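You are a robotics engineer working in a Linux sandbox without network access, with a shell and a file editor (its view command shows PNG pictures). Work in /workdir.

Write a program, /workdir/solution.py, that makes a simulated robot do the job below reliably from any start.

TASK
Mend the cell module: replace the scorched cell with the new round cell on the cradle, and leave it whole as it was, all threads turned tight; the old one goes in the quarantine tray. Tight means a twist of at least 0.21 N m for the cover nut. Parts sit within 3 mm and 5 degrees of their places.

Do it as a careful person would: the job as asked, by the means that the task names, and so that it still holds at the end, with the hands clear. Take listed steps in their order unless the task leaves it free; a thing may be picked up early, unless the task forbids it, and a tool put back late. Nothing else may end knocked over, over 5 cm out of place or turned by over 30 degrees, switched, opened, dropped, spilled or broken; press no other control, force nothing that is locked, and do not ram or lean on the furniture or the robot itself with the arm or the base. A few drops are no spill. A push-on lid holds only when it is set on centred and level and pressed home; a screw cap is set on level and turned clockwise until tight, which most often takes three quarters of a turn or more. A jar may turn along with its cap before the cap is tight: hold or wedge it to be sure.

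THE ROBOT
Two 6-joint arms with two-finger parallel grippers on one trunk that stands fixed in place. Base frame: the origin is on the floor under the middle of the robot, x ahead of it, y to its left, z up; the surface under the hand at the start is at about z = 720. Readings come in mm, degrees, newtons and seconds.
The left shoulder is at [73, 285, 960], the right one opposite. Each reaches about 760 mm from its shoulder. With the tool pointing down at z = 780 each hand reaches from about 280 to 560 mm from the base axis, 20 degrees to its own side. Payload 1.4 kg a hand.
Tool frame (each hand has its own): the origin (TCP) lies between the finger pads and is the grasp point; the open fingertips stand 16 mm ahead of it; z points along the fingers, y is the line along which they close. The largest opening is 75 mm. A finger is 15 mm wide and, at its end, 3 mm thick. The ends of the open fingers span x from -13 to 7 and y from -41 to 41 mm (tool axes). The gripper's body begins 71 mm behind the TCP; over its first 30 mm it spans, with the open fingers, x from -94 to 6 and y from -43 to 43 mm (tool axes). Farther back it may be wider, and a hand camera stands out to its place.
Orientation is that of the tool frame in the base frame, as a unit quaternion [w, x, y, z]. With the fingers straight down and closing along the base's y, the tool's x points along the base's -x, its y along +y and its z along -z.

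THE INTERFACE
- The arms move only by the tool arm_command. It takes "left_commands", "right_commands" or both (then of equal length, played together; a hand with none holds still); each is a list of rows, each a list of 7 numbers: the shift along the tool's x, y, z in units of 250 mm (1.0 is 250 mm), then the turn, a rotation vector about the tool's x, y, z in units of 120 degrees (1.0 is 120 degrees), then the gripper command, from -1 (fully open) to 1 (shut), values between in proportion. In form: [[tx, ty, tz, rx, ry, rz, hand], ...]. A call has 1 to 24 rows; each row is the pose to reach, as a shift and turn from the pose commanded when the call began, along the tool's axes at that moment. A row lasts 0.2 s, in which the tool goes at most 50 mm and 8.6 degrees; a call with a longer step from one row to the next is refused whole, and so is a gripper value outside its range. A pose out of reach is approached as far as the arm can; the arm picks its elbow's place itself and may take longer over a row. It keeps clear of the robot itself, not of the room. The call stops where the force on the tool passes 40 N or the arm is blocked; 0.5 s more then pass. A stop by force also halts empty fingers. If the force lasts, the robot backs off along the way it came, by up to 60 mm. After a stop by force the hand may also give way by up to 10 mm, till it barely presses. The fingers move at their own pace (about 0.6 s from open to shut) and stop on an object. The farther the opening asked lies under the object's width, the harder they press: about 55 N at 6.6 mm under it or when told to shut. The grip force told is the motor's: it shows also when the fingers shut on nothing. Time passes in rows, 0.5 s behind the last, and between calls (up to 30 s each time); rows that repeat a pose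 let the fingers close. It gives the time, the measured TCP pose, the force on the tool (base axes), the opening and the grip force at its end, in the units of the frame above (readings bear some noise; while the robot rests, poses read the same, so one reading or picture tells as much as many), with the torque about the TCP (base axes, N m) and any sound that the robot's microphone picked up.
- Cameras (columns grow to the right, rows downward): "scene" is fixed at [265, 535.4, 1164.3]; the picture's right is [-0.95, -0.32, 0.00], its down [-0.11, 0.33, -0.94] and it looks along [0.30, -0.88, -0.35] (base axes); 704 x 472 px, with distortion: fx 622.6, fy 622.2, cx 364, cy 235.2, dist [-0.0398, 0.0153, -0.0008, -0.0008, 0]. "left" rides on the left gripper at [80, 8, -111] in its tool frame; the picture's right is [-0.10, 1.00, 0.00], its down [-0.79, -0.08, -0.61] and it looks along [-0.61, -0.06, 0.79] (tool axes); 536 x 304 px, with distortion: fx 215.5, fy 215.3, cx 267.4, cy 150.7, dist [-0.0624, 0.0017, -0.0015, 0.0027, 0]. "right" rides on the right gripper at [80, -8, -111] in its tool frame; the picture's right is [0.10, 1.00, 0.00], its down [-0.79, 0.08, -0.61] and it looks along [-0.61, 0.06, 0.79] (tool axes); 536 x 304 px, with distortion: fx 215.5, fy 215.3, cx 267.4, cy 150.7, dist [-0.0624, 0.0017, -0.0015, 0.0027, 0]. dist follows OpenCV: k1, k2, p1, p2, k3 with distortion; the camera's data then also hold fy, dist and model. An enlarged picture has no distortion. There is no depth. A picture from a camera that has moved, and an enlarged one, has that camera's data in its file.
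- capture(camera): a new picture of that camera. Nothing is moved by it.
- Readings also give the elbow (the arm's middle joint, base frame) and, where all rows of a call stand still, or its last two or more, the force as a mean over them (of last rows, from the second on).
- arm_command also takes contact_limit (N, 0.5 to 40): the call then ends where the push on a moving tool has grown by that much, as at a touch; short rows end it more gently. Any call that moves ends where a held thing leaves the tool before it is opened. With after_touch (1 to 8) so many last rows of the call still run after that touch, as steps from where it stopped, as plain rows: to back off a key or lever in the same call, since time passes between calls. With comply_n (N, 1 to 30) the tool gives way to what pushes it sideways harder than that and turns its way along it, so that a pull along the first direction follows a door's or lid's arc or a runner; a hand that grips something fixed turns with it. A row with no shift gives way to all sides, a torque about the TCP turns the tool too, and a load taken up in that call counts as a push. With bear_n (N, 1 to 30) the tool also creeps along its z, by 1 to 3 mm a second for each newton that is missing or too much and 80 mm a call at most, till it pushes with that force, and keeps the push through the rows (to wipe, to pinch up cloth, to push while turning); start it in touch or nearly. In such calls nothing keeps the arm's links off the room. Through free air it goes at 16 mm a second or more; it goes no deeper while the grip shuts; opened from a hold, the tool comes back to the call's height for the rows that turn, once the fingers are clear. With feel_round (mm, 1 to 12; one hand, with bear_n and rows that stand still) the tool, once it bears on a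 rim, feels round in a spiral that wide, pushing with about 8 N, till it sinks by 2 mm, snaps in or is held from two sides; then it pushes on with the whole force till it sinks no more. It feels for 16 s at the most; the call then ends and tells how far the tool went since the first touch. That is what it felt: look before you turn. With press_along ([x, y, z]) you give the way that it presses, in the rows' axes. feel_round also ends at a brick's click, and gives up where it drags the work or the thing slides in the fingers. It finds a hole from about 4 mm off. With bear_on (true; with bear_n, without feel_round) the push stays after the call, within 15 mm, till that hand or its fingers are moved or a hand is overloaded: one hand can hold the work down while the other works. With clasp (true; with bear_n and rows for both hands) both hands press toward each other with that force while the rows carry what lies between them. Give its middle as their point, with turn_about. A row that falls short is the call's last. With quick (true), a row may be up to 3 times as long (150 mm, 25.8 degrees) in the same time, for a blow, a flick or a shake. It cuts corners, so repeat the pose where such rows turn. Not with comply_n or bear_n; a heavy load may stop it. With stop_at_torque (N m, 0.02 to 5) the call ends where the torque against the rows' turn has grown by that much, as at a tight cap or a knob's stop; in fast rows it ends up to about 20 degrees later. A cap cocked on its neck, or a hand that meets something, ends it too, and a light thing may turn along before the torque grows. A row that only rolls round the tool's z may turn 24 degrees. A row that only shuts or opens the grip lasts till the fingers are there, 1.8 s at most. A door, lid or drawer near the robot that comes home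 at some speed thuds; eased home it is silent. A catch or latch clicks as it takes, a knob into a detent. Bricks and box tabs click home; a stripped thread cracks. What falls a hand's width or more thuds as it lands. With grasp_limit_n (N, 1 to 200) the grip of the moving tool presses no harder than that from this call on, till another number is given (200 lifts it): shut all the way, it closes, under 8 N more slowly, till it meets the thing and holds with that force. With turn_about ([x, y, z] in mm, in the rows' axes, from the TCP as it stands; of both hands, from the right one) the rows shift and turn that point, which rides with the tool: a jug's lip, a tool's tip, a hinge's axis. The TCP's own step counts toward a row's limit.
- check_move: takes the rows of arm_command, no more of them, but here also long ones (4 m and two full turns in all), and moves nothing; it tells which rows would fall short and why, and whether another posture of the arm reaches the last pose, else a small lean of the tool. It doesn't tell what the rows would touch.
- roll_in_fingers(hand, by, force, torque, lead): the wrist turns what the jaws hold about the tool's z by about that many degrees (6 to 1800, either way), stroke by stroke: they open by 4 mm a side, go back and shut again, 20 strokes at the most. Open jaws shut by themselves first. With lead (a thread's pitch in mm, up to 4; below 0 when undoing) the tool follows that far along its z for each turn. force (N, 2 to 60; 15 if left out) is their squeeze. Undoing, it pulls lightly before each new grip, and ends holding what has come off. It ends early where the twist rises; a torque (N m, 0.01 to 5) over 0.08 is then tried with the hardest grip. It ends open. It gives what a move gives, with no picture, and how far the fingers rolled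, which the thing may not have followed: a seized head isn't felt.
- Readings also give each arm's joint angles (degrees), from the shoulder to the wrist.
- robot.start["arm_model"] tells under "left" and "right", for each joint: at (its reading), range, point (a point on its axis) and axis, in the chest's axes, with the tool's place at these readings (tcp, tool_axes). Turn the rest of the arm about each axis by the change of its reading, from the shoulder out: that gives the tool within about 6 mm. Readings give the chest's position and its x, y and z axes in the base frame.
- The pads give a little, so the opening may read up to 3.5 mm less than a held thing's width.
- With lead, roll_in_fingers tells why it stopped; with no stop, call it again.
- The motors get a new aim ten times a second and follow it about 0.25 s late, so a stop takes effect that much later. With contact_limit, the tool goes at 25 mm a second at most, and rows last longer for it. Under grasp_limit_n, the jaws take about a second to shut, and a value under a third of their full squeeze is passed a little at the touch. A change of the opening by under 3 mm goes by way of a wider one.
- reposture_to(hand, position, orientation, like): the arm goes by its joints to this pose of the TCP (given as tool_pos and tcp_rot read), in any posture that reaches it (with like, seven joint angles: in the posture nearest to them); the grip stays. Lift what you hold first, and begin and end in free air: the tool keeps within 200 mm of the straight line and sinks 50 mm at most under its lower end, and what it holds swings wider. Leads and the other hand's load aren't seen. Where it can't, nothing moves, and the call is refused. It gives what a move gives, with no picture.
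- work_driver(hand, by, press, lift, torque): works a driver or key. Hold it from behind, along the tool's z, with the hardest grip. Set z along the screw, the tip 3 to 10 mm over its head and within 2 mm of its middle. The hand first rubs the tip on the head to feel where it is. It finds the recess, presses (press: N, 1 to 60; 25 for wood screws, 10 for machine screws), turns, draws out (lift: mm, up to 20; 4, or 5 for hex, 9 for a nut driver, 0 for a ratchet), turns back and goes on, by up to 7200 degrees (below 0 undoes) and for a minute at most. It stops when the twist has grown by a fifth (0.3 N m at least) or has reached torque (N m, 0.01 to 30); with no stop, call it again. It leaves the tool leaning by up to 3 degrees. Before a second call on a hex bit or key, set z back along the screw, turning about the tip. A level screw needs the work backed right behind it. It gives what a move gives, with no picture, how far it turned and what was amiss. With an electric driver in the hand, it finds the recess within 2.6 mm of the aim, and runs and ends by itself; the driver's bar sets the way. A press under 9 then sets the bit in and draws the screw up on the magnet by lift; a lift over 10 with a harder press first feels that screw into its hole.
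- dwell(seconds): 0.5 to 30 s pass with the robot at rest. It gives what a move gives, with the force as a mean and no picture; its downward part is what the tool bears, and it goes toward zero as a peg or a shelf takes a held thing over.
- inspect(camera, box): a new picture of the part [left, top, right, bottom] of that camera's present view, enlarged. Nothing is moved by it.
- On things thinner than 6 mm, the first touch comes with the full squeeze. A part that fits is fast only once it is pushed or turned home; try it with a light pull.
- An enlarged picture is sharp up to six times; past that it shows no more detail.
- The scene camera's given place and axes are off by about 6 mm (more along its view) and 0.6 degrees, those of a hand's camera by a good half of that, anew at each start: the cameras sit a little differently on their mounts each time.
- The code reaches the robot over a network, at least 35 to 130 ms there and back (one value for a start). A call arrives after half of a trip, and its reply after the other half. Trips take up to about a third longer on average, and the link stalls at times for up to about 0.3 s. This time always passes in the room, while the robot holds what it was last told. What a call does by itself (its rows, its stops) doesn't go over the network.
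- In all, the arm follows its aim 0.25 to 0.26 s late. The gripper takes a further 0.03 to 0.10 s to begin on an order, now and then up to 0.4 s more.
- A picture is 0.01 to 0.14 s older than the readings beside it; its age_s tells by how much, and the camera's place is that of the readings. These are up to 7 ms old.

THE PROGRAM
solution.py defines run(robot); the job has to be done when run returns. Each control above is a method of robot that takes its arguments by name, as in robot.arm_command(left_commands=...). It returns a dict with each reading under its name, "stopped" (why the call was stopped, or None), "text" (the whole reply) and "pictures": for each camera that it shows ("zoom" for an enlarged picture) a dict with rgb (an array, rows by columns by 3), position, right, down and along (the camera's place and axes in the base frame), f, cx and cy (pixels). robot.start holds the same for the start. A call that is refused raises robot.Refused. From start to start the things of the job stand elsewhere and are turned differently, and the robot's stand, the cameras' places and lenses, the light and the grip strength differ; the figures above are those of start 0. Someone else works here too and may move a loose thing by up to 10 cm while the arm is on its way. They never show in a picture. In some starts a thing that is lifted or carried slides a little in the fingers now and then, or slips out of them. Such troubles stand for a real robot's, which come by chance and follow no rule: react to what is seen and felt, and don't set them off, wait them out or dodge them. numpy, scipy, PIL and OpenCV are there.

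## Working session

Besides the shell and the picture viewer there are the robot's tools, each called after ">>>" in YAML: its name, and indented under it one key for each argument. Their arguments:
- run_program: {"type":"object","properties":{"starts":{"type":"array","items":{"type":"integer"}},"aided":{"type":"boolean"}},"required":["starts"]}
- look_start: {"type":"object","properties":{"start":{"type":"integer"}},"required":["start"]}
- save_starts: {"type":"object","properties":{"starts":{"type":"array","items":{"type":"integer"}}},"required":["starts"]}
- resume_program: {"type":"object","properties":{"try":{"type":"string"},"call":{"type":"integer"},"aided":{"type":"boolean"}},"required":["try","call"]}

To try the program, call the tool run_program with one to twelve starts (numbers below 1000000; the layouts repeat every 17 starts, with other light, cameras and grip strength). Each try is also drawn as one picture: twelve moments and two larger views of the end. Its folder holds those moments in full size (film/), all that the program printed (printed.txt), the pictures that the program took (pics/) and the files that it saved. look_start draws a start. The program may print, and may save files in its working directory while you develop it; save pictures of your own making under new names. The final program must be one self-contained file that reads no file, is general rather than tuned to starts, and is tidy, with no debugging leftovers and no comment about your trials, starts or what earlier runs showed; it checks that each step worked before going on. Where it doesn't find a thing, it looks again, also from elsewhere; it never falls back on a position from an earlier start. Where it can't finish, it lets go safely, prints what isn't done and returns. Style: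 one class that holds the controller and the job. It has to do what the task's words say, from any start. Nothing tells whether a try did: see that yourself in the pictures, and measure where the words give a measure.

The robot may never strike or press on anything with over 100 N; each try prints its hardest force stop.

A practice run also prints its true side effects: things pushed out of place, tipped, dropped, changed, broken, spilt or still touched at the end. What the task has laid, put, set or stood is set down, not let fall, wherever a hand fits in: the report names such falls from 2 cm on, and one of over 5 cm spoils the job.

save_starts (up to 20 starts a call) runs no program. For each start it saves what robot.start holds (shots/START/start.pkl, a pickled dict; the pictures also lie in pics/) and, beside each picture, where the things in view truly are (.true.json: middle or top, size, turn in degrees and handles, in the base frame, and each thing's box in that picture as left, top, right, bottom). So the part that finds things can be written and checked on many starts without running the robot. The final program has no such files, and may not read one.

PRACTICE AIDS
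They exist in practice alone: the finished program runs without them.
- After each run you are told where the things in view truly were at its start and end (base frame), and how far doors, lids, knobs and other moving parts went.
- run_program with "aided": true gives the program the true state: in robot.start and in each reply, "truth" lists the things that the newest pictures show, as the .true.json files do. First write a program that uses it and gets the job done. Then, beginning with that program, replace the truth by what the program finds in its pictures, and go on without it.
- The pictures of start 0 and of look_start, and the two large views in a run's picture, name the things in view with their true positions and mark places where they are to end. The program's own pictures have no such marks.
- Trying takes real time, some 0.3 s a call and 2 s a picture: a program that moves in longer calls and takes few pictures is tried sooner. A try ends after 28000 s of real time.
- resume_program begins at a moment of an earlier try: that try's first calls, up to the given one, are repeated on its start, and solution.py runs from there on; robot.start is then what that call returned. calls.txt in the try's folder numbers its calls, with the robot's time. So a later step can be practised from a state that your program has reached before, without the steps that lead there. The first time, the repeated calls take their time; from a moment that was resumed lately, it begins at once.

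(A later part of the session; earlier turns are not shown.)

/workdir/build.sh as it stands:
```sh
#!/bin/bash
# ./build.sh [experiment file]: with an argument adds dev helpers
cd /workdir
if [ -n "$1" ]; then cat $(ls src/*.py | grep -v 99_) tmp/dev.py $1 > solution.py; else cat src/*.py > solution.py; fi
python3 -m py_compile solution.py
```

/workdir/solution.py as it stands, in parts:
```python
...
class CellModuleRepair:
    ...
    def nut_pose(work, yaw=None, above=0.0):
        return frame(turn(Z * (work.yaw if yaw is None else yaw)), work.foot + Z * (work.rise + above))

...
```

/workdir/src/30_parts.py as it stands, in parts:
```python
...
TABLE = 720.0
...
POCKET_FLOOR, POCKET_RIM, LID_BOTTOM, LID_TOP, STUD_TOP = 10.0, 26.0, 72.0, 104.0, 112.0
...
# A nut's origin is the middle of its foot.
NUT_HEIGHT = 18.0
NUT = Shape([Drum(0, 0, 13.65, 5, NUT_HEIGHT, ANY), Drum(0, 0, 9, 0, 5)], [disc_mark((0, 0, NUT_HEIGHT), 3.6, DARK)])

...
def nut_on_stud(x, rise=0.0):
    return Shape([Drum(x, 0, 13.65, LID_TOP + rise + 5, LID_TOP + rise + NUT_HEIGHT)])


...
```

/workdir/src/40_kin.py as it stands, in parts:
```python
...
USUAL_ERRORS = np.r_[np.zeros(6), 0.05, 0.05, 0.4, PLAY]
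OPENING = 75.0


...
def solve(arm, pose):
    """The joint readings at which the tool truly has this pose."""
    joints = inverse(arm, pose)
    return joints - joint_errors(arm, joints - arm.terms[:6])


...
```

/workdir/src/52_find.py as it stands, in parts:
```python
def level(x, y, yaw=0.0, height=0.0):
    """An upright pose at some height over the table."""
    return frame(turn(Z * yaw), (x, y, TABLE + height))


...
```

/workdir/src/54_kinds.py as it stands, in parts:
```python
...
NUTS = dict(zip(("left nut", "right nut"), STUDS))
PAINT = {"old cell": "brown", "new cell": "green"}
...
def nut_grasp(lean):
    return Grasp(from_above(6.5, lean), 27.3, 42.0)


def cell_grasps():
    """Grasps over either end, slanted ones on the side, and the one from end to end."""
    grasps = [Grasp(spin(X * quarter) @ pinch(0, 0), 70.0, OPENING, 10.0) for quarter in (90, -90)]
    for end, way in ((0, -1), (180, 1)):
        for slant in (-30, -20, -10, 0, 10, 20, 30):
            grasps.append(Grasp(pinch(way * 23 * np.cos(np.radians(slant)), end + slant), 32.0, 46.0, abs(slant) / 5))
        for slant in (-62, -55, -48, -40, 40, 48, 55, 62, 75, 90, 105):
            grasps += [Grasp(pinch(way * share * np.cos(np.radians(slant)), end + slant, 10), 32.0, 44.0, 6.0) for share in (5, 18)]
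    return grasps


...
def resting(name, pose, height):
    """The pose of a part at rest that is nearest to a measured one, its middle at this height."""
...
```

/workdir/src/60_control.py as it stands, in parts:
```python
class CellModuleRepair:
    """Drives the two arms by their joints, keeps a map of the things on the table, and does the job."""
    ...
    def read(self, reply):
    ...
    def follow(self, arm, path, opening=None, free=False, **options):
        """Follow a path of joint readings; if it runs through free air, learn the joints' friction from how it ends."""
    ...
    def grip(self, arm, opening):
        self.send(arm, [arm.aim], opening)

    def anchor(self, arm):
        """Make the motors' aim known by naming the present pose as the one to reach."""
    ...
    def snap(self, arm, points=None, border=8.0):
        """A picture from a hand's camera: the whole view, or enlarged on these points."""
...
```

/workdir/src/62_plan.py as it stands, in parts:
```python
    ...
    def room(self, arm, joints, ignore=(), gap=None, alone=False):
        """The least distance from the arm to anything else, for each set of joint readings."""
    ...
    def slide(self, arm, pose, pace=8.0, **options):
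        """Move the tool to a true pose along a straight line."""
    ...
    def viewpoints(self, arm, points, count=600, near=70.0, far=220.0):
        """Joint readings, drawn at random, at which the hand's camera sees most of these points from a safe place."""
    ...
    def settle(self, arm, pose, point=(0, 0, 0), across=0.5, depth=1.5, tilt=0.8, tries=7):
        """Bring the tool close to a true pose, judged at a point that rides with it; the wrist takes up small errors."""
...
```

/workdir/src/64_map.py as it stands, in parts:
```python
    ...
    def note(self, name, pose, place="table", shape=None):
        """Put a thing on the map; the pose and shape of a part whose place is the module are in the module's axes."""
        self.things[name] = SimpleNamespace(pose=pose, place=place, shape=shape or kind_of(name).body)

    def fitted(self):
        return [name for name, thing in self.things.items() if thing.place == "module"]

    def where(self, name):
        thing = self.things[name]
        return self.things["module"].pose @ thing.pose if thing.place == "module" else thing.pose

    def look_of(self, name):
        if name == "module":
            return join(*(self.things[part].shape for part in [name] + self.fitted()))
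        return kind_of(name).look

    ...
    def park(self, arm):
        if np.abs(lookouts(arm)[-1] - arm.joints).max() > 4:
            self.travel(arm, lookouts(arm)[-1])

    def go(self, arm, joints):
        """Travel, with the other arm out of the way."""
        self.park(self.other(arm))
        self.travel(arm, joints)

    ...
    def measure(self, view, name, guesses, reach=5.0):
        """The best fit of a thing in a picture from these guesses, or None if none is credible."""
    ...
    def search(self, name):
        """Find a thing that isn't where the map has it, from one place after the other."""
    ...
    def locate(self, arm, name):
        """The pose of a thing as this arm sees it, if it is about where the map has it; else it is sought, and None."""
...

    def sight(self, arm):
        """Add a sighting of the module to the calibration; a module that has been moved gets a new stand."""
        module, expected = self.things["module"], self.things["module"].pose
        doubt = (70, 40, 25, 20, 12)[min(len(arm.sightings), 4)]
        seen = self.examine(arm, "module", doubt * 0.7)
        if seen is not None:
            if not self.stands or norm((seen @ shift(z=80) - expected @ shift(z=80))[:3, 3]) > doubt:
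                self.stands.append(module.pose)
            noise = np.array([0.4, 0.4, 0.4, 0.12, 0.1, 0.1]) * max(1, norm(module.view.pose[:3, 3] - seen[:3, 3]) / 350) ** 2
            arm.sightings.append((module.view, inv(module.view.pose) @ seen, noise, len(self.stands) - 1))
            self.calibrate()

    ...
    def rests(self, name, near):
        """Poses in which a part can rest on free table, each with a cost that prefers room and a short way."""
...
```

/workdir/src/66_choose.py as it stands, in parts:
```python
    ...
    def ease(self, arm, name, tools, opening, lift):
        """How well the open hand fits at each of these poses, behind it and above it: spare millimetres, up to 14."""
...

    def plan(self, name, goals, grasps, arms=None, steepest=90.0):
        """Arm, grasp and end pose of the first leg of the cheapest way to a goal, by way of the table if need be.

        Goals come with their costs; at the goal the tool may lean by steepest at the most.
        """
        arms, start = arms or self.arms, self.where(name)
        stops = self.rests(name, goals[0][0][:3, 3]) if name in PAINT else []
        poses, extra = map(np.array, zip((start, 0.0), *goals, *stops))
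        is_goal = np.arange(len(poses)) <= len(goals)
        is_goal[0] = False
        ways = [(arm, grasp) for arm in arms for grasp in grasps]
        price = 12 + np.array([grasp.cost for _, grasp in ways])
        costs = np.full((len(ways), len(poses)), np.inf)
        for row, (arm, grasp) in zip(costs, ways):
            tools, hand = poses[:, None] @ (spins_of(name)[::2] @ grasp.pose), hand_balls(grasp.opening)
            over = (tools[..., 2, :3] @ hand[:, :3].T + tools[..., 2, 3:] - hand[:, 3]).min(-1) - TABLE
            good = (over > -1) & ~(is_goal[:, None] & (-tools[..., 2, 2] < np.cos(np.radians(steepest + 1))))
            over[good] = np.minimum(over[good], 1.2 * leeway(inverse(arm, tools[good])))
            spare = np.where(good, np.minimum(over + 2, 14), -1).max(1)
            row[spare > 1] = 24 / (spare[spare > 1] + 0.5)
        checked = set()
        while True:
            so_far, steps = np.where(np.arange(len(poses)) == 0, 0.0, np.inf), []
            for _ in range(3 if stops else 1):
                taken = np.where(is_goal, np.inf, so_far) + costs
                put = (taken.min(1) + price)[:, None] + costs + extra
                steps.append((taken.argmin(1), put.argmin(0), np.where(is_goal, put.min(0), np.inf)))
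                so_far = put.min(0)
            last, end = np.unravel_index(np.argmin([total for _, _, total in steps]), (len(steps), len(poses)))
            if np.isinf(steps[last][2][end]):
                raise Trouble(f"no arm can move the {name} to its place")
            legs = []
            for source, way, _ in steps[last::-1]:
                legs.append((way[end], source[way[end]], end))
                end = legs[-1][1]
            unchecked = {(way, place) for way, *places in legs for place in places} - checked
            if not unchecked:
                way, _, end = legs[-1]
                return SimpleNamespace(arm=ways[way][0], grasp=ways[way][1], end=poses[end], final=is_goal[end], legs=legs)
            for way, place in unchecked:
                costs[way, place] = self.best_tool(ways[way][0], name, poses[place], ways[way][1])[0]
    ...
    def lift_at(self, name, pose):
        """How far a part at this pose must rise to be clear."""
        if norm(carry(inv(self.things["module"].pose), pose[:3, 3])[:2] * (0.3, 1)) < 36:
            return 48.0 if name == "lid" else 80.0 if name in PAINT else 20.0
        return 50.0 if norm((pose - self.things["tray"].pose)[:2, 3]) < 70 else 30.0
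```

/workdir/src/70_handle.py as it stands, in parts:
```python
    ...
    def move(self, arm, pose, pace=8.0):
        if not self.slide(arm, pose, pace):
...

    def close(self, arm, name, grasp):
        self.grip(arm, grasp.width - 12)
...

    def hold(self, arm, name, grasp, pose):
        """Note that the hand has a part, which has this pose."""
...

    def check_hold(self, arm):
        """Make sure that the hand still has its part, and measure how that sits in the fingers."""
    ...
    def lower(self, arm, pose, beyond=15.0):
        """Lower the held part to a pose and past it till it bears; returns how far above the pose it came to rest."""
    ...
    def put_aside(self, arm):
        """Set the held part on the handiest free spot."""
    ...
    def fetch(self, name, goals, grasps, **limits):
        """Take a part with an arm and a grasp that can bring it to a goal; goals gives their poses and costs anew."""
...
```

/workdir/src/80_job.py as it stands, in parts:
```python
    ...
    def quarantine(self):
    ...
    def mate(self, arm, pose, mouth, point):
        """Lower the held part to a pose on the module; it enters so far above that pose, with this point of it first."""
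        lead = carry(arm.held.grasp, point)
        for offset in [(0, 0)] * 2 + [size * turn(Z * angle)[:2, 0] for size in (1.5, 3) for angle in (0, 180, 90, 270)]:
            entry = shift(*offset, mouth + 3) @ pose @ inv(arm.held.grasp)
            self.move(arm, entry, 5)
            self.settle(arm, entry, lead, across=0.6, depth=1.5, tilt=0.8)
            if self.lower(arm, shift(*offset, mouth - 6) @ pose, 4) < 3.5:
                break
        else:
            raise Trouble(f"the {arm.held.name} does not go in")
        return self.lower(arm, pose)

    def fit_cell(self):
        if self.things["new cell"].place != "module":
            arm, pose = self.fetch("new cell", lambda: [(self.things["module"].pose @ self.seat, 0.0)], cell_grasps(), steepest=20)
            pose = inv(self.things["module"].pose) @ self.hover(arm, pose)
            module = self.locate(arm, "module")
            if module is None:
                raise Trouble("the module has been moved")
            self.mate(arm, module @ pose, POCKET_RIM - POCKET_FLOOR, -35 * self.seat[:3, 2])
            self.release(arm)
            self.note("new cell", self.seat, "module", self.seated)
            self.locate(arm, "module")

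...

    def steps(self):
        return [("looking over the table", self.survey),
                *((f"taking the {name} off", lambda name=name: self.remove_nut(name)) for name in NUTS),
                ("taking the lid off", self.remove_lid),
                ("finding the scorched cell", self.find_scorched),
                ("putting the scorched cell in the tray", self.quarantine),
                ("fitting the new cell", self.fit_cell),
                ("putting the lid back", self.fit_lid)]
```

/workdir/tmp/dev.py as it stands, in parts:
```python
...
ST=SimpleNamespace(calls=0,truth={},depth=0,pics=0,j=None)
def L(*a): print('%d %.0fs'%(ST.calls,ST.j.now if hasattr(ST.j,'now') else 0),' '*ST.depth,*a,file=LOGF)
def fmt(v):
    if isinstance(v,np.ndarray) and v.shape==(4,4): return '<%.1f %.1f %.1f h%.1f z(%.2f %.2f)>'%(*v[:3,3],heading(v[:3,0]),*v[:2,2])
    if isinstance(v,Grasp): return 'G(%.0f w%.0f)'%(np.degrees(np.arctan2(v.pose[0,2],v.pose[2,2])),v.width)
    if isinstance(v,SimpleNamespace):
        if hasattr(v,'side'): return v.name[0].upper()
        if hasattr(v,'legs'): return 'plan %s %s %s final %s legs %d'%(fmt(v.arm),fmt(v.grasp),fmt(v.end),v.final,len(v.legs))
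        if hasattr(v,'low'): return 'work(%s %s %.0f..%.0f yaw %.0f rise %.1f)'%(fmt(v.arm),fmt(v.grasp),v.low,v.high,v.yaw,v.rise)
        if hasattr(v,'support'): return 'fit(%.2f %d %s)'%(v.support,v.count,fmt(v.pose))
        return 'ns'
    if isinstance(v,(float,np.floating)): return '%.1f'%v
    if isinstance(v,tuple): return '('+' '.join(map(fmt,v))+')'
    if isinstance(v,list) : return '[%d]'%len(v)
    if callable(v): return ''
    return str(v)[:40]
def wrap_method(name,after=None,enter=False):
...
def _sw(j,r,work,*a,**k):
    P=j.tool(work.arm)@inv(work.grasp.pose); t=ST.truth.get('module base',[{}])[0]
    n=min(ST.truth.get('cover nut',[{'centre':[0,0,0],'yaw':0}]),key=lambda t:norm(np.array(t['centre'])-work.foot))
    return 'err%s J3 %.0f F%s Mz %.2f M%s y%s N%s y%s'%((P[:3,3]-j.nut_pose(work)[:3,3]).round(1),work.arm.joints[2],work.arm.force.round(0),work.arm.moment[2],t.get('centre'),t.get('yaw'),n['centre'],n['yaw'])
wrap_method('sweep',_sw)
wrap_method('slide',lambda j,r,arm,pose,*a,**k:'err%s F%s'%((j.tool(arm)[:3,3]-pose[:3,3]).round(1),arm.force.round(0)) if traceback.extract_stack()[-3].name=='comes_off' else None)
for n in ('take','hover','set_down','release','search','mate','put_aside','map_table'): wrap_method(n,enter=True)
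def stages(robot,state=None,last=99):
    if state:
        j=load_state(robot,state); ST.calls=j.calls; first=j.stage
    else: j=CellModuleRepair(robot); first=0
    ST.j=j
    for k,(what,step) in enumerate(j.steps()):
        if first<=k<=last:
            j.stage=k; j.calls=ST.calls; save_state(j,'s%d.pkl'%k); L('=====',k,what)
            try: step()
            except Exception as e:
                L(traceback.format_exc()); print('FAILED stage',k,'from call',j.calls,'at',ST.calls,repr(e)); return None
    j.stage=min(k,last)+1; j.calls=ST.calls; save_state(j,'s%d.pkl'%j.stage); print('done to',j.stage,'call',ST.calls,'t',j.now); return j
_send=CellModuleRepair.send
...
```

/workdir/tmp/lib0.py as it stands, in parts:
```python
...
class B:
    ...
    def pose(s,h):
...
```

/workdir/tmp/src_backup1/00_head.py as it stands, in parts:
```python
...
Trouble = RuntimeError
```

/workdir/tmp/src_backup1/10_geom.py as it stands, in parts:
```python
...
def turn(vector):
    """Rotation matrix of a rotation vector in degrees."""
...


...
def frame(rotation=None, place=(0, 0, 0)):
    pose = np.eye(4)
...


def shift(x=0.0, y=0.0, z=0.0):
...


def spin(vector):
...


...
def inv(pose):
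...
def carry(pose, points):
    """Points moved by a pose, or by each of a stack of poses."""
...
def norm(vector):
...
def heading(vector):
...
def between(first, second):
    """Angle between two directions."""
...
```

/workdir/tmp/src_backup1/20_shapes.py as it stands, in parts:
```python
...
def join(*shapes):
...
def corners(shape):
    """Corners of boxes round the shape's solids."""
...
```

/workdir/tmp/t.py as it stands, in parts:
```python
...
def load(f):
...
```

```bash
cd /workdir
cat > src/75_nuts.py <<'EOF'

    # ------------------------------------------------------------ the nuts

    def strokes(self, name):
        """The arm, the lean and the range of headings that give the longest strokes on a nut."""
        foot, choices = carry(self.things["module"].pose, (NUTS[name], 0, LID_TOP)), []
        rise = self.things[name].pose[2, 3] - LID_TOP if name in self.fitted() else THREAD
        for arm in self.arms:
            yaws = heading(foot - arm.root) + np.arange(-110, 111, 5.0)
            for lean in (8, 13, 18, 24, 30, 36):
                tools = np.array([frame(turn(Z * yaw), foot + 2 * Z) for yaw in yaws]) @ nut_grasp(lean).pose
                good = self.ease(arm, name, tools, nut_grasp(lean).opening, 20) > 4
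                run = max(np.split(yaws, np.flatnonzero(~good)), key=len)[1:]
                if len(run) > 8:
                    choices.append((np.ptp(run) - 1.2 * lean, SimpleNamespace(
                        name=name, arm=arm, grasp=nut_grasp(lean), low=run[0], high=run[-1], foot=foot, rise=rise, yaw=run.mean())))
        if not choices:
            raise Trouble(f"no arm can turn the {name}")
        return max(choices, key=lambda choice: choice[0])[1]

    @staticmethod
    def nut_tool(work, above=0.0, yaw=None):
        """The tool's pose at a nut on its stud."""
        return frame(turn(Z * (work.yaw if yaw is None else yaw)), work.foot + Z * (work.rise + above)) @ work.grasp.pose

    def sweep(self, work, yaw, opening=None, above=0.0, step=19.0):
        """Swing the hand about the stud to a heading: with the fingers opened, or else turning the nut."""
        count, climb = int(abs(yaw - work.yaw) / step) + 1, 0.0 if opening else PITCH * (yaw - work.yaw) / 360
        shares = np.r_[0.3, np.arange(1, count), count - 0.3, count] / count
        tools = np.array([self.nut_tool(work, above + share * climb, work.yaw + share * (yaw - work.yaw)) for share in shares])
        if not self.follow(work.arm, solve(work.arm, tools), opening, quick=step > 8):
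            raise Trouble(f"the hand was stopped at the {work.name}")
        work.yaw, work.rise = yaw, work.rise + climb
        if work.name in self.fitted():
            self.things[work.name].pose[2, 3] = LID_TOP + work.rise

    def find_stud(self, work):
        work.foot = carry(self.module_seen(work.arm), (NUTS[work.name], 0, LID_TOP))

    def come_to_nut(self, work):
        """Bring the open fingers round a nut on its stud."""
        self.grip(work.arm, work.grasp.opening + 4)
        self.go(work.arm, solve(work.arm, self.nut_tool(work, 35)))
        self.find_stud(work)
        self.move(work.arm, self.nut_tool(work))

    def regrip(self, work, yaw):
        """Open, swing back to a heading and close on the nut again."""
        self.sweep(work, yaw, work.grasp.opening)
        self.settle(work.arm, self.nut_tool(work), across=1.8, depth=2.5, tilt=2.5, tries=3)
        self.close(work.arm, work.name, work.grasp)

    def leave_nut(self, work):
        self.grip(work.arm, work.grasp.opening + 4)
        self.move(work.arm, self.nut_tool(work, 35))

    def comes_off(self, work):
        """Pull lightly at the gripped nut; True if it follows."""
        arm, start = work.arm, self.tool(work.arm)
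        for pull, fast, free in ((16, 5.0, 10.0), (26, 16.0, 16.0)):
            self.slide(arm, shift(z=pull) @ start)
            rise = self.tool(arm)[2, 3] - start[2, 3]
            if not fast < rise < free:
                break
        if rise < free:
            self.slide(arm, start, 5)
        return rise >= free

    def remove_nut(self, name):
        if name in self.fitted():
            work = self.strokes(name)
            self.come_to_nut(work)
            while True:
                if work.rise > 2 * THREAD:
                    raise Trouble(f"the {name} does not come off")
                self.regrip(work, work.low)
                grasp = inv(self.tool(work.arm)) @ self.nut_tool(work) @ inv(work.grasp.pose)
                self.sweep(work, work.high)
                if work.rise > THREAD - 0.5 and self.comes_off(work):
                    break
            self.hold(work.arm, name, work.grasp, self.tool(work.arm) @ grasp)
            self.move(work.arm, self.nut_tool(work, 20))
            self.check_hold(work.arm)
            self.put_aside(work.arm)
        if self.things[name].place == "lost":
            self.search(name)

    def start_nut(self, work):
        """Fetch a nut, set it on its stud and turn it till its thread has caught."""
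        arm, grasp = work.arm, work.grasp
        self.fetch(work.name, lambda: [(frame(None, work.foot + Z * THREAD), 0.0)], [grasp] + nut_grasps(), last=(arm, grasp))
        for _ in range(4):
            work.yaw, work.rise = work.high, THREAD
            self.go(arm, solve(arm, self.nut_tool(work, 25)))
            self.check_hold(arm)
            tool = inv(arm.held.grasp)
            work.grasp = grasp._replace(pose=spin(-Z * heading(-tool[:3, 0])) @ tool)
            for above in (10, 5):
                self.find_stud(work)
                self.move(arm, self.nut_tool(work, above), 4)
            self.settle(arm, self.nut_tool(work, 5), arm.held.grasp[:3, 3], across=0.5, depth=2.0, tilt=0.8)
            for above in (0, -7):
                self.move(arm, self.nut_tool(work, above), 2)
            self.sweep(work, work.low, above=-8, step=7)
            if not self.comes_off(work):
                arm.held, work.grasp = None, grasp
                return self.note(work.name, shift(NUTS[work.name], 0, LID_TOP + work.rise), "module", nut_on_stud(NUTS[work.name]))
        raise Trouble(f"the {work.name} does not catch on its stud")

    def fit_nut(self, name):
        """Run a nut down till it is about to bear: tightened alone, it would lever the lid up."""
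        work, clear = self.strokes(name), 0.5 if set(NUTS) - {name} < set(self.fitted()) else 0.15
        if name in self.fitted():
            self.come_to_nut(work)
        else:
            self.start_nut(work)
        while work.rise > clear + 0.03:
            self.regrip(work, work.high)
            self.sweep(work, max(work.low, work.high - 360 * (work.rise - clear) / PITCH))
        self.leave_nut(work)

    def tighten(self, name, torque):
        """Turn a nut in small steps till it resists with this torque over the wrist's own friction."""
        work = self.strokes(name)
        self.come_to_nut(work)
        while work.rise > -2.5:
            self.regrip(work, work.high)
            felt = [0.0]
            while work.yaw > work.low + 2:
                step = 2.5 if len(felt) < 4 else np.clip(100 * (torque - felt[-1]), 3, 20)
                self.sweep(work, max(work.low, work.yaw - step), above=-5, step=4)
                felt.append(work.arm.moment[2] - WRIST_FRICTION)
                if min(felt[-2:]) > torque or felt[-1] > torque + 0.12:
                    return self.leave_nut(work)
            self.leave_nut(work)
            self.come_to_nut(work)
        raise Trouble(f"the {name} does not get tight")
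EOF
python3 - <<'EOF'
def sub(p,*pairs):
    s=open(p).read()
    for a,b in pairs:
        assert a in s,(p,a); s=s.replace(a,b)
    open(p,'w').write(s)
sub('src/30_parts.py',("NUT_HEIGHT = 18.0\n","NUT_HEIGHT, PITCH, THREAD = 18.0, 1.0, 6.0\nTIGHT = 0.21\n"))
sub('src/40_kin.py',("OPENING = 75.0\n","WRIST_FRICTION = 0.12\nOPENING = 75.0\n"))
sub('src/54_kinds.py',("def cell_grasps():","def nut_grasps():\n    return [nut_grasp(lean) for lean in (5, 20, 35, 50)]\n\n\ndef cell_grasps():"))
sub('src/66_choose.py',("grasps, arms=None, steepest=90.0):","grasps, last=None, steepest=90.0):"),
("Goals come with their costs; at the goal the tool may lean by steepest at the most.","Goals come with their costs. At the goal the tool may lean by steepest at the most; last names its arm and grasp."),
("arms, start = arms or self.arms, self.where(name)\n        stops = self.rests(name, goals[0][0][:3, 3]) if name in PAINT else []","start, stops = self.where(name), [] if name == \"lid\" else self.rests(name, goals[0][0][:3, 3])"),
("for arm in arms for grasp","for arm in self.arms for grasp"),
("            good = (over > -1) & ~(is_goal[:, None] & (-tools[..., 2, 2] < np.cos(np.radians(steepest + 1))))\n",
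"            may_end = (-tools[..., 2, 2] > np.cos(np.radians(steepest + 1))) & (not last or (last[0] is arm and last[1] is grasp))\n            good = (over > -1) & (may_end | ~is_goal[:, None])\n"),
("            last, end = np.unr","            count, end = np.unr"),("steps[last][2]","steps[count][2]"),("steps[last::-1]","steps[count::-1]"))
sub('src/64_map.py',("    def sight(self, arm):",'''    def module_seen(self, arm):
        seen = self.locate(arm, "module")
        if seen is None:
            raise Trouble("the module has been moved")
        return seen

    def sight(self, arm):'''))
sub('src/80_job.py',('''            module = self.locate(arm, "module")
            if module is None:
                raise Trouble("the module has been moved")
            self.mate(arm, module @ pose,''','''            self.mate(arm, self.module_seen(arm) @ pose,'''),
('''            module = self.locate(arm, "module")
            if module is None:
                raise Trouble("the module has been moved")
''','''            module = self.module_seen(arm)
'''),
('''("putting the lid back", self.fit_lid)]''','''("putting the lid back", self.fit_lid),
                *((f"putting the {name} back", lambda name=name: self.fit_nut(name)) for name in NUTS),
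                *((f"tightening the {name}", lambda name=name, share=share: self.tighten(name, share * TIGHT))
                  for name, share in (("right nut", 0.8), ("left nut", 1.6), ("right nut", 1.6)))]'''))
sub('tmp/dev.py',("(P[:3,3]-j.nut_pose(work)[:3,3])","(P[:3,3]-work.foot-Z*work.rise)"),("wrap_method('sweep',_sw)","wrap_method('sweep',_sw)"))
EOF
echo 'def run(robot): stages(robot)' > tmp/e.py; ./build.sh tmp/e.py; grep -h "sweep" runs/027_start8/log.txt | sed -n '30,70p' | grep None | grep -o "Mz [-0-9.]*" | tr '\n' ' '; cat tmp/t7.py
```

```text
Mz -0.13 Mz -0.14 Mz -0.09 Mz -0.11 Mz -0.12 Mz -0.14 Mz -0.12 Mz -0.17 Mz -0.14 Mz -0.14 Mz -0.14 Mz -0.12 Mz -0.15 Mz -0.14 Mz -0.17 Mz -0.09 from t import *
from ik import truth
import time
def fake(s):
    j=CellModuleRepair(SimpleNamespace(start=pickle.load(open(f'/workdir/shots/{s}/start.pkl','rb'))))
    T={ (t['name'] if t['name']!='round cell' or t['tilt']==90 else 'x'):t for t in truth(s)}
    c=T['module cover']; M=level(*c['centre'][:2],c['yaw']); j.note('module',M,shape=WHOLE)
    if s in (14,12,6,9,0,13):
        V=views(f'/workdir/runs/022_start{s}/views.pkl','wide'); j.things['module'].pose=M=V[0].k['M']
        j.camera=lambda a,v:v.pose
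        j.map_table([(None,v) for v in V])
    else:
        g=np.zeros((261,261),'u1'); g[20:240,74:170]=1
        j.table=SimpleNamespace(corner=np.array([-50,-650,720.]),depth=5*cv2.distanceTransform(g,cv2.DIST_L2,5))
        c=T.get('quarantine tray',dict(centre=[620,200],yaw=90)); j.note('tray',level(*c['centre'][:2],c['yaw']))
        c=T['round cell']; j.note('new cell',lying(c['centre'],c['yaw']-90),'cradle'); j.note('cradle',level(*c['centre'][:2],c['yaw']-90),shape=CRADLE)
    return j,M
LID_GRASPS=lid_grasps(); CELL_GRASPS=cell_grasps()
def desc(j,name,p):
    out=''
    for w,a,b in p.legs[::-1]:
        G=LID_GRASPS if name=='lid' else CELL_GRASPS
        g=G[w%len(G)]; out+=" %s%s"%("LR"[w//len(G)],"end" if g.width==70 else "%.0f"%np.degrees(np.arctan2(g.pose[0,2],g.pose[2,2])))
    return out+' end %s z%.0f'%(p.end[:2,3].round(),p.end[2,2])
if __name__=='__main__':
  for s in map(int,sys.argv[1:]):
    j,M=fake(s); t0=time.time(); o=f'{s:2d}'
    for n in NUTS: j.refit(n)
    def tryplan(name,*a,**k):
        global o
        try:
            p=j.plan(name,*a,**k); o+=' |'+desc(j,name,p)+' c%.0f'%j.best_tool(p.arm,name,j.things[name].pose,p.grasp)[0]; return p
        except Trouble as e: o+=' | FAIL '+name
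    j.refit('lid'); j.note('lid',M,'module'); p=tryplan('lid',j.rests('lid',M[:3,3]),LID_GRASPS)
    if p: j.note('lid',p.end)
    j.refit(POCKETS[1]); seat=M@standing((POCKETS[1],0,45),False); j.note('old cell',seat,'module')
    tr=j.things['tray'].pose
    goals=[(tr@standing((x,y,39),up),np.hypot(x,2*y)/15) for x in (-30,0,30) for y in(-14,0,14) for up in (0,1)]
    tryplan('old cell',goals,CELL_GRASPS); del j.things['old cell']
    tryplan('new cell',[(seat,0)],CELL_GRASPS,steepest=20)
    print(o,'%.0fs'%(time.time()-t0))
```

```bash
cd /workdir; python3 - <<'EOF'
def sub(p,*pairs):
    s=open(p).read()
    for a,b in pairs:
        assert a in s,(p,a); s=s.replace(a,b)
    open(p,'w').write(s)
sub('src/80_job.py',('''    def steps(self):''','''    def face(self, name):
        """Bring a hand's camera to where it sees the whole of a thing; returns its arm."""
        thing = self.things[name]
        for arm in sorted(self.arms, key=lambda arm: norm(arm.root - thing.pose[:3, 3])):
            close = self.viewpoints(arm, carry(thing.pose, corners(self.look_of(name))), 2500, 110, 260)
            if len(close):
                self.go(arm, close[np.abs(close - arm.joints).sum(1).argmin()])
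                return arm
        raise Trouble(f"no camera can be brought to the {name}")

    def look_over_module(self):
        """See where the module stands, and which of the nuts that should be on it are there."""
        arm = self.face("module")
        module = self.locate(arm, "module")
        module = self.module_seen(self.face("module")) if module is None else module
        for name in set(NUTS) & set(self.fitted()):
            expected = module @ self.things[name].pose
            view = self.snap(arm, carry(expected, corners(NUT)), 20)
            if self.measure(view, name, [expected @ shift(z=rise) for rise in (0, -3, 3)]) is None:
                self.note(name, level(*expected[:2, 3]), "lost")

    def check_job(self):
        self.look_over_module()
        missing = {"new cell", "lid", *NUTS} - set(self.fitted())
        if missing:
            raise Trouble(f"the module lacks its {' and '.join(missing)}")
        for name in ("tray", "old cell"):
            self.locate(self.face(name), name)
        self.quarantine()

    def free_hand(self, arm):
        """Set down what the hand holds, or let go of what is fixed or gone, and draw back."""
        held, start = arm.held, self.tool(arm)
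        if held and arm.gap > held.width - 6:
            lift = self.lift_at(held.name, start @ held.grasp)
            self.slide(arm, shift(z=lift) @ start)
            if self.tool(arm)[2, 3] - start[2, 3] > lift - 11:
                return self.put_aside(arm)
            self.slide(arm, start)
        if held:
            arm.held, self.things[held.name].place = None, "lost"
            self.things[held.name].pose = resting(held.name, start @ held.grasp, TABLE + 16)
        self.grip(arm, max(arm.opening, arm.gap + 18))
        if self.room(arm, arm.joints, alone=True) < 20:
            self.slide(arm, start @ shift(z=-38))

    def recover(self):
        for arm in self.arms:
            self.anchor(arm)
            self.free_hand(arm)
        if "new cell" in self.things:
            self.look_over_module()

    def persist(self, what, step, tries=5):
        """Do a step, putting things in order and trying again after a mishap; True if it got done."""
        for attempt in range(tries):
            try:
                if attempt:
                    self.recover()
                step()
                return True
            except (Trouble, self.robot.Refused) as trouble:
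                print(f"Trouble with {what}: {trouble}")
        return False

    def withdraw(self):
        for arm in self.arms:
            self.free_hand(arm)
        for arm in sorted(self.arms, key=lambda arm: arm.read_pose[2, 3]):
            self.park(arm)

    def steps(self):'''),
('''("right nut", 1.6)))]''','''("right nut", 1.6))),
                ("checking the job", self.check_job)]

    def work(self):
        steps = self.steps()
        while steps and self.persist(*steps[0]):
            steps.pop(0)
        self.persist("drawing the hands back", self.withdraw, 2)
        print("Not done: " + ", ".join(what for what, _ in steps) if steps else "The module is mended.")'''),
('''        return self.lower(arm, pose)

''','''        if self.lower(arm, pose) > 5:
            raise Trouble(f"the {arm.held.name} does not go home")

'''))
sub('tmp/dev.py',('''            try: step()
            except Exception as e:
                L(traceback.format_exc()); print('FAILED stage',k,'from call',j.calls,'at',ST.calls,repr(e)); return None
''','''            try: ok=j.persist(what,step,TRIES)
            except Exception as e: L(traceback.format_exc()); ok=False; print(repr(e))
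            if not ok: print('FAILED stage',k,'from call',j.calls,'at',ST.calls); return None
    if k<=last: j.withdraw()
'''),('def stages(','''TRIES=3
_print=print
def print(*a): _print(*a); ST.j and L('PRINT',*a)
def stages('''),("'put_aside','map_table')","'put_aside','map_table','recover','start_nut','tighten','look_over_module')"),
("wrap_method('sweep',_sw)","wrap_method('sweep',_sw); wrap_method('measure',lambda j,r,v,name,*a:'' if traceback.extract_stack()[-3].name=='look_over_module' else None)"),
("'work(%s %s %.0f..%.0f yaw %.0f rise %.1f)'%(fmt(v.arm),fmt(v.grasp),v.low,v.high,v.yaw,v.rise)","'w(%s %.0f %.0f..%.0f r%.2f)'%(fmt(v.arm),between(v.grasp.pose[:3,2],-Z),v.low,v.high,v.rise)"))
open('src/99_run.py','w').write('''

def run(robot):
    CellModuleRepair(robot).work()
''')
EOF
./build.sh tmp/e.py
```

```text
(no output)
```

>>> run_program:
  starts: [0,2,8,14]
  aided: true

```text
start 0: the program crashed; ended at 0 s after 0 calls; force stops 0; side effects: none; picture: runs/031_start0/film.png
truly, at the start (base frame, mm): module base middle [480.0, -216.0, 776.0], turned -123.0 degrees; round cell middle [511.0, -168.0, 765.0], turned -123.0 degrees; round cell middle [470.0, -231.0, 765.0], turned -123.0 degrees; round cell middle [450.0, -263.0, 765.0], turned -123.0 degrees; round cell middle [631.0, -333.0, 741.0], turned 16.0 degrees; cell comb middle [480.0, -216.0, 798.0], turned -123.0 degrees; module cover middle [480.0, -216.0, 814.0], turned -123.0 degrees; cover nut middle [531.0, -137.0, 833.0], turned -123.0 degrees; cover nut middle [429.0, -295.0, 833.0], turned -123.0 degrees; scorched cell middle [490.0, -200.0, 765.0], turned -123.0 degrees; bin top [590.0, -23.0, 724.0], turned -162.0 degrees; quarantine tray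 middle [590.0, -23.0, 737.0], turned -162.0 degrees; cradle middle [631.0, -333.0, 726.0], turned -74.0 degrees
truly, at the end (base frame, mm): module base middle [480.0, -216.0, 776.0], turned -123.0 degrees; round cell middle [511.0, -168.0, 765.0], turned -123.0 degrees; round cell middle [470.0, -231.0, 765.0], turned -123.0 degrees; round cell middle [450.0, -263.0, 765.0], turned -123.0 degrees; round cell middle [631.0, -333.0, 741.0], turned 16.0 degrees; cell comb middle [480.0, -216.0, 798.0], turned -123.0 degrees; module cover middle [480.0, -216.0, 814.0], turned -123.0 degrees; cover nut middle [531.0, -137.0, 833.0], turned -123.0 degrees; cover nut middle [429.0, -295.0, 833.0], turned -123.0 degrees; scorched cell middle [490.0, -200.0, 765.0], turned -123.0 degrees; bin top [590.0, -23.0, 724.0], turned -162.0 degrees; quarantine tray middle [590.0, -23.0, 737.0], turned -162.0 degrees; cradle middle [631.0, -333.0, 726.0], turned -74.0 degrees
Traceback (most recent call last):
  File "solution.py", line 2043, in run
    def run(robot): stages(robot)
                    ~~~~~~^^^^^^^
  File "solution.py", line 2030, in stages
    j.stage=k; j.calls=ST.calls; save_state(j,'s%d.pkl'%k); L('=====',k,what)
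                                                            ~^^^^^^^^^^^^^^^^
  File "solution.py", line 1944, in L
    def L(*a): print('%d %.0fs'%(ST.calls,ST.j.now if hasattr(ST.j,'now') else 0),' '*ST.depth,*a,file=LOGF)
               ~~~~~^^^^^^^^^^^^^^^^^^^^^^^^^^^^^^^^^^^^^^^^^^^^^^^^^^^^^^^^^^^^^^^^^^^^^^^^^^^^^^^^^^^^^^^^
TypeError: print() got an unexpected keyword argument 'file'

start 2: the program crashed; ended at 0 s after 0 calls; force stops 0; side effects: none; picture: runs/031_start2/film.png
truly, at the start (base frame, mm): module base middle [518.0, -346.0, 776.0], turned -101.0 degrees; round cell middle [529.0, -291.0, 765.0], turned -101.0 degrees; round cell middle [515.0, -365.0, 765.0], turned -101.0 degrees; round cell middle [508.0, -401.0, 765.0], turned -101.0 degrees; round cell middle [675.0, -348.0, 741.0], turned 23.0 degrees; cell comb middle [518.0, -346.0, 798.0], turned -101.0 degrees; module cover middle [518.0, -346.0, 814.0], turned -101.0 degrees; cover nut middle [536.0, -254.0, 833.0], turned -101.0 degrees; cover nut middle [501.0, -439.0, 833.0], turned -101.0 degrees; scorched cell middle [522.0, -328.0, 765.0], turned -101.0 degrees; bin top [458.0, -9.0, 724.0], turned 20.0 degrees; quarantine tray middle [458.0, -9.0, 737.0], turned 20.0 degrees
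truly, at the end (base frame, mm): module base middle [518.0, -346.0, 776.0], turned -101.0 degrees; round cell middle [529.0, -291.0, 765.0], turned -101.0 degrees; round cell middle [515.0, -365.0, 765.0], turned -101.0 degrees; round cell middle [508.0, -401.0, 765.0], turned -101.0 degrees; round cell middle [675.0, -348.0, 741.0], turned 23.0 degrees; cell comb middle [518.0, -346.0, 798.0], turned -101.0 degrees; module cover middle [518.0, -346.0, 814.0], turned -101.0 degrees; cover nut middle [536.0, -254.0, 833.0], turned -101.0 degrees; cover nut middle [501.0, -439.0, 833.0], turned -101.0 degrees; scorched cell middle [522.0, -328.0, 765.0], turned -101.0 degrees; bin top [458.0, -9.0, 724.0], turned 20.0 degrees; quarantine tray middle [458.0, -9.0, 737.0], turned 20.0 degrees
Traceback (most recent call last):
  File "solution.py", line 2043, in run
    def run(robot): stages(robot)
                    ~~~~~~^^^^^^^
  File "solution.py", line 2030, in stages
    j.stage=k; j.calls=ST.calls; save_state(j,'s%d.pkl'%k); L('=====',k,what)
                                                            ~^^^^^^^^^^^^^^^^
  File "solution.py", line 1944, in L
    def L(*a): print('%d %.0fs'%(ST.calls,ST.j.now if hasattr(ST.j,'now') else 0),' '*ST.depth,*a,file=LOGF)
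               ~~~~~^^^^^^^^^^^^^^^^^^^^^^^^^^^^^^^^^^^^^^^^^^^^^^^^^^^^^^^^^^^^^^^^^^^^^^^^^^^^^^^^^^^^^^^^
TypeError: print() got an unexpected keyword argument 'file'

start 8: the program crashed; ended at 0 s after 0 calls; force stops 0; side effects: none; picture: runs/031_start8/film.png
truly, at the start (base frame, mm): module base middle [517.0, 73.0, 776.0], turned -67.0 degrees; round cell middle [495.0, 124.0, 765.0], turned -67.0 degrees; round cell middle [525.0, 55.0, 765.0], turned -67.0 degrees; round cell middle [539.0, 21.0, 765.0], turned -67.0 degrees; round cell middle [670.0, -166.0, 741.0], turned 3.0 degrees; cell comb middle [517.0, 73.0, 798.0], turned -67.0 degrees; module cover middle [517.0, 73.0, 814.0], turned -67.0 degrees; cover nut middle [481.0, 159.0, 833.0], turned -67.0 degrees; cover nut middle [554.0, -14.0, 833.0], turned -67.0 degrees; scorched cell middle [510.0, 90.0, 765.0], turned -67.0 degrees; bin top [671.0, 211.0, 724.0], turned 101.0 degrees; cradle middle [670.0, -166.0, 726.0], turned -87.0 degrees
truly, at the end (base frame, mm): module base middle [517.0, 73.0, 776.0], turned -67.0 degrees; round cell middle [495.0, 124.0, 765.0], turned -67.0 degrees; round cell middle [525.0, 55.0, 765.0], turned -67.0 degrees; round cell middle [539.0, 21.0, 765.0], turned -67.0 degrees; round cell middle [670.0, -166.0, 741.0], turned 3.0 degrees; cell comb middle [517.0, 73.0, 798.0], turned -67.0 degrees; module cover middle [517.0, 73.0, 814.0], turned -67.0 degrees; cover nut middle [481.0, 159.0, 833.0], turned -67.0 degrees; cover nut middle [554.0, -14.0, 833.0], turned -67.0 degrees; scorched cell middle [510.0, 90.0, 765.0], turned -67.0 degrees; bin top [671.0, 211.0, 724.0], turned 101.0 degrees; cradle middle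 [670.0, -166.0, 726.0], turned -87.0 degrees
Traceback (most recent call last):
  File "solution.py", line 2043, in run
    def run(robot): stages(robot)
                    ~~~~~~^^^^^^^
  File "solution.py", line 2030, in stages
    j.stage=k; j.calls=ST.calls; save_state(j,'s%d.pkl'%k); L('=====',k,what)
                                                            ~^^^^^^^^^^^^^^^^
  File "solution.py", line 1944, in L
    def L(*a): print('%d %.0fs'%(ST.calls,ST.j.now if hasattr(ST.j,'now') else 0),' '*ST.depth,*a,file=LOGF)
               ~~~~~^^^^^^^^^^^^^^^^^^^^^^^^^^^^^^^^^^^^^^^^^^^^^^^^^^^^^^^^^^^^^^^^^^^^^^^^^^^^^^^^^^^^^^^^
TypeError: print() got an unexpected keyword argument 'file'

start 14: the program crashed; ended at 0 s after 0 calls; force stops 0; side effects: none; picture: runs/031_start14/film.png
truly, at the start (base frame, mm): module base middle [462.0, -28.0, 776.0], turned -94.0 degrees; round cell middle [466.0, 28.0, 765.0], turned -94.0 degrees; round cell middle [460.0, -46.0, 765.0], turned -94.0 degrees; round cell middle [457.0, -84.0, 765.0], turned -94.0 degrees; round cell middle [672.0, 64.0, 741.0], turned 48.0 degrees; cell comb middle [462.0, -28.0, 798.0], turned -94.0 degrees; module cover middle [462.0, -28.0, 814.0], turned -94.0 degrees; cover nut middle [469.0, 66.0, 833.0], turned -94.0 degrees; cover nut middle [455.0, -121.0, 833.0], turned -94.0 degrees; scorched cell middle [463.0, -9.0, 765.0], turned -94.0 degrees; bin top [356.0, 238.0, 724.0], turned -60.0 degrees; quarantine tray middle [356.0, 238.0, 737.0], turned -60.0 degrees; leaflet middle [564.0, 331.0, 853.0], turned -45.0 degrees
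truly, at the end (base frame, mm): module base middle [462.0, -28.0, 776.0], turned -94.0 degrees; round cell middle [466.0, 28.0, 765.0], turned -94.0 degrees; round cell middle [460.0, -46.0, 765.0], turned -94.0 degrees; round cell middle [457.0, -84.0, 765.0], turned -94.0 degrees; round cell middle [672.0, 64.0, 741.0], turned 48.0 degrees; cell comb middle [462.0, -28.0, 798.0], turned -94.0 degrees; module cover middle [462.0, -28.0, 814.0], turned -94.0 degrees; cover nut middle [469.0, 66.0, 833.0], turned -94.0 degrees; cover nut middle [455.0, -121.0, 833.0], turned -94.0 degrees; scorched cell middle [463.0, -9.0, 765.0], turned -94.0 degrees; bin top [356.0, 238.0, 724.0], turned -60.0 degrees; quarantine tray middle [356.0, 238.0, 737.0], turned -60.0 degrees; leaflet middle [564.0, 331.0, 853.0], turned -45.0 degrees
Traceback (most recent call last):
  File "solution.py", line 2043, in run
    def run(robot): stages(robot)
                    ~~~~~~^^^^^^^
  File "solution.py", line 2030, in stages
    j.stage=k; j.calls=ST.calls; save_state(j,'s%d.pkl'%k); L('=====',k,what)
                                                            ~^^^^^^^^^^^^^^^^
  File "solution.py", line 1944, in L
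    def L(*a): print('%d %.0fs'%(ST.calls,ST.j.now if hasattr(ST.j,'now') else 0),' '*ST.depth,*a,file=LOGF)
               ~~~~~^^^^^^^^^^^^^^^^^^^^^^^^^^^^^^^^^^^^^^^^^^^^^^^^^^^^^^^^^^^^^^^^^^^^^^^^^^^^^^^^^^^^^^^^
TypeError: print() got an unexpected keyword argument 'file'
```

```bash
cd /workdir; sed -i 's/^def L(\*a): print(/_print=print\ndef L(*a): _print(/' tmp/dev.py; python3 - <<'EOF'
s=open('/workdir/tmp/dev.py').read()
s=s.replace("TRIES=3\n_print=print\n","TRIES=3\n"); open('/workdir/tmp/dev.py','w').write(s)
EOF
cat > tmp/smoke.py <<'EOF'
import pickle,runpy,os,sys,ast,builtins,re
os.makedirs('/tmp/smoke',exist_ok=True); os.chdir('/tmp/smoke')
class R:
    start=pickle.load(open('/workdir/shots/0/start.pkl','rb'))
    class Refused(Exception): pass
    def __getattr__(s,n): print('smoke ok at',n); os._exit(0) if not sys.stdout.flush() else 0
g=runpy.run_path('/workdir/solution.py')
src=open('/workdir/solution.py').read(); tree=ast.parse(src)
stored={n.id for n in ast.walk(tree) if isinstance(n,ast.Name) and isinstance(n.ctx,ast.Store)}|{a.arg for n in ast.walk(tree) if isinstance(n,ast.arguments) for a in n.args+n.kwonlyargs+[x for x in (n.vararg,n.kwarg) if x]}|{n.name for n in ast.walk(tree) if isinstance(n,(ast.FunctionDef,ast.ExceptHandler,ast.ClassDef))}
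bad={n.id for n in ast.walk(tree) if isinstance(n,ast.Name)}-stored-set(g)-set(dir(builtins))
attrs={n.attr for n in ast.walk(tree) if isinstance(n,ast.Attribute) and isinstance(n.value,ast.Name) and n.value.id=='self' and isinstance(n.ctx,ast.Load)}
setat={n.attr for n in ast.walk(tree) if isinstance(n,ast.Attribute) and isinstance(n.ctx,ast.Store)}
bad|=attrs-setat-set(dir(g['CellModuleRepair']))
if bad: print('UNDEFINED',bad)
g['run'](R())
EOF
echo 'python3 tmp/smoke.py' >> build.sh; ./build.sh tmp/e.py
```

```text
smoke ok at reposture_to
```

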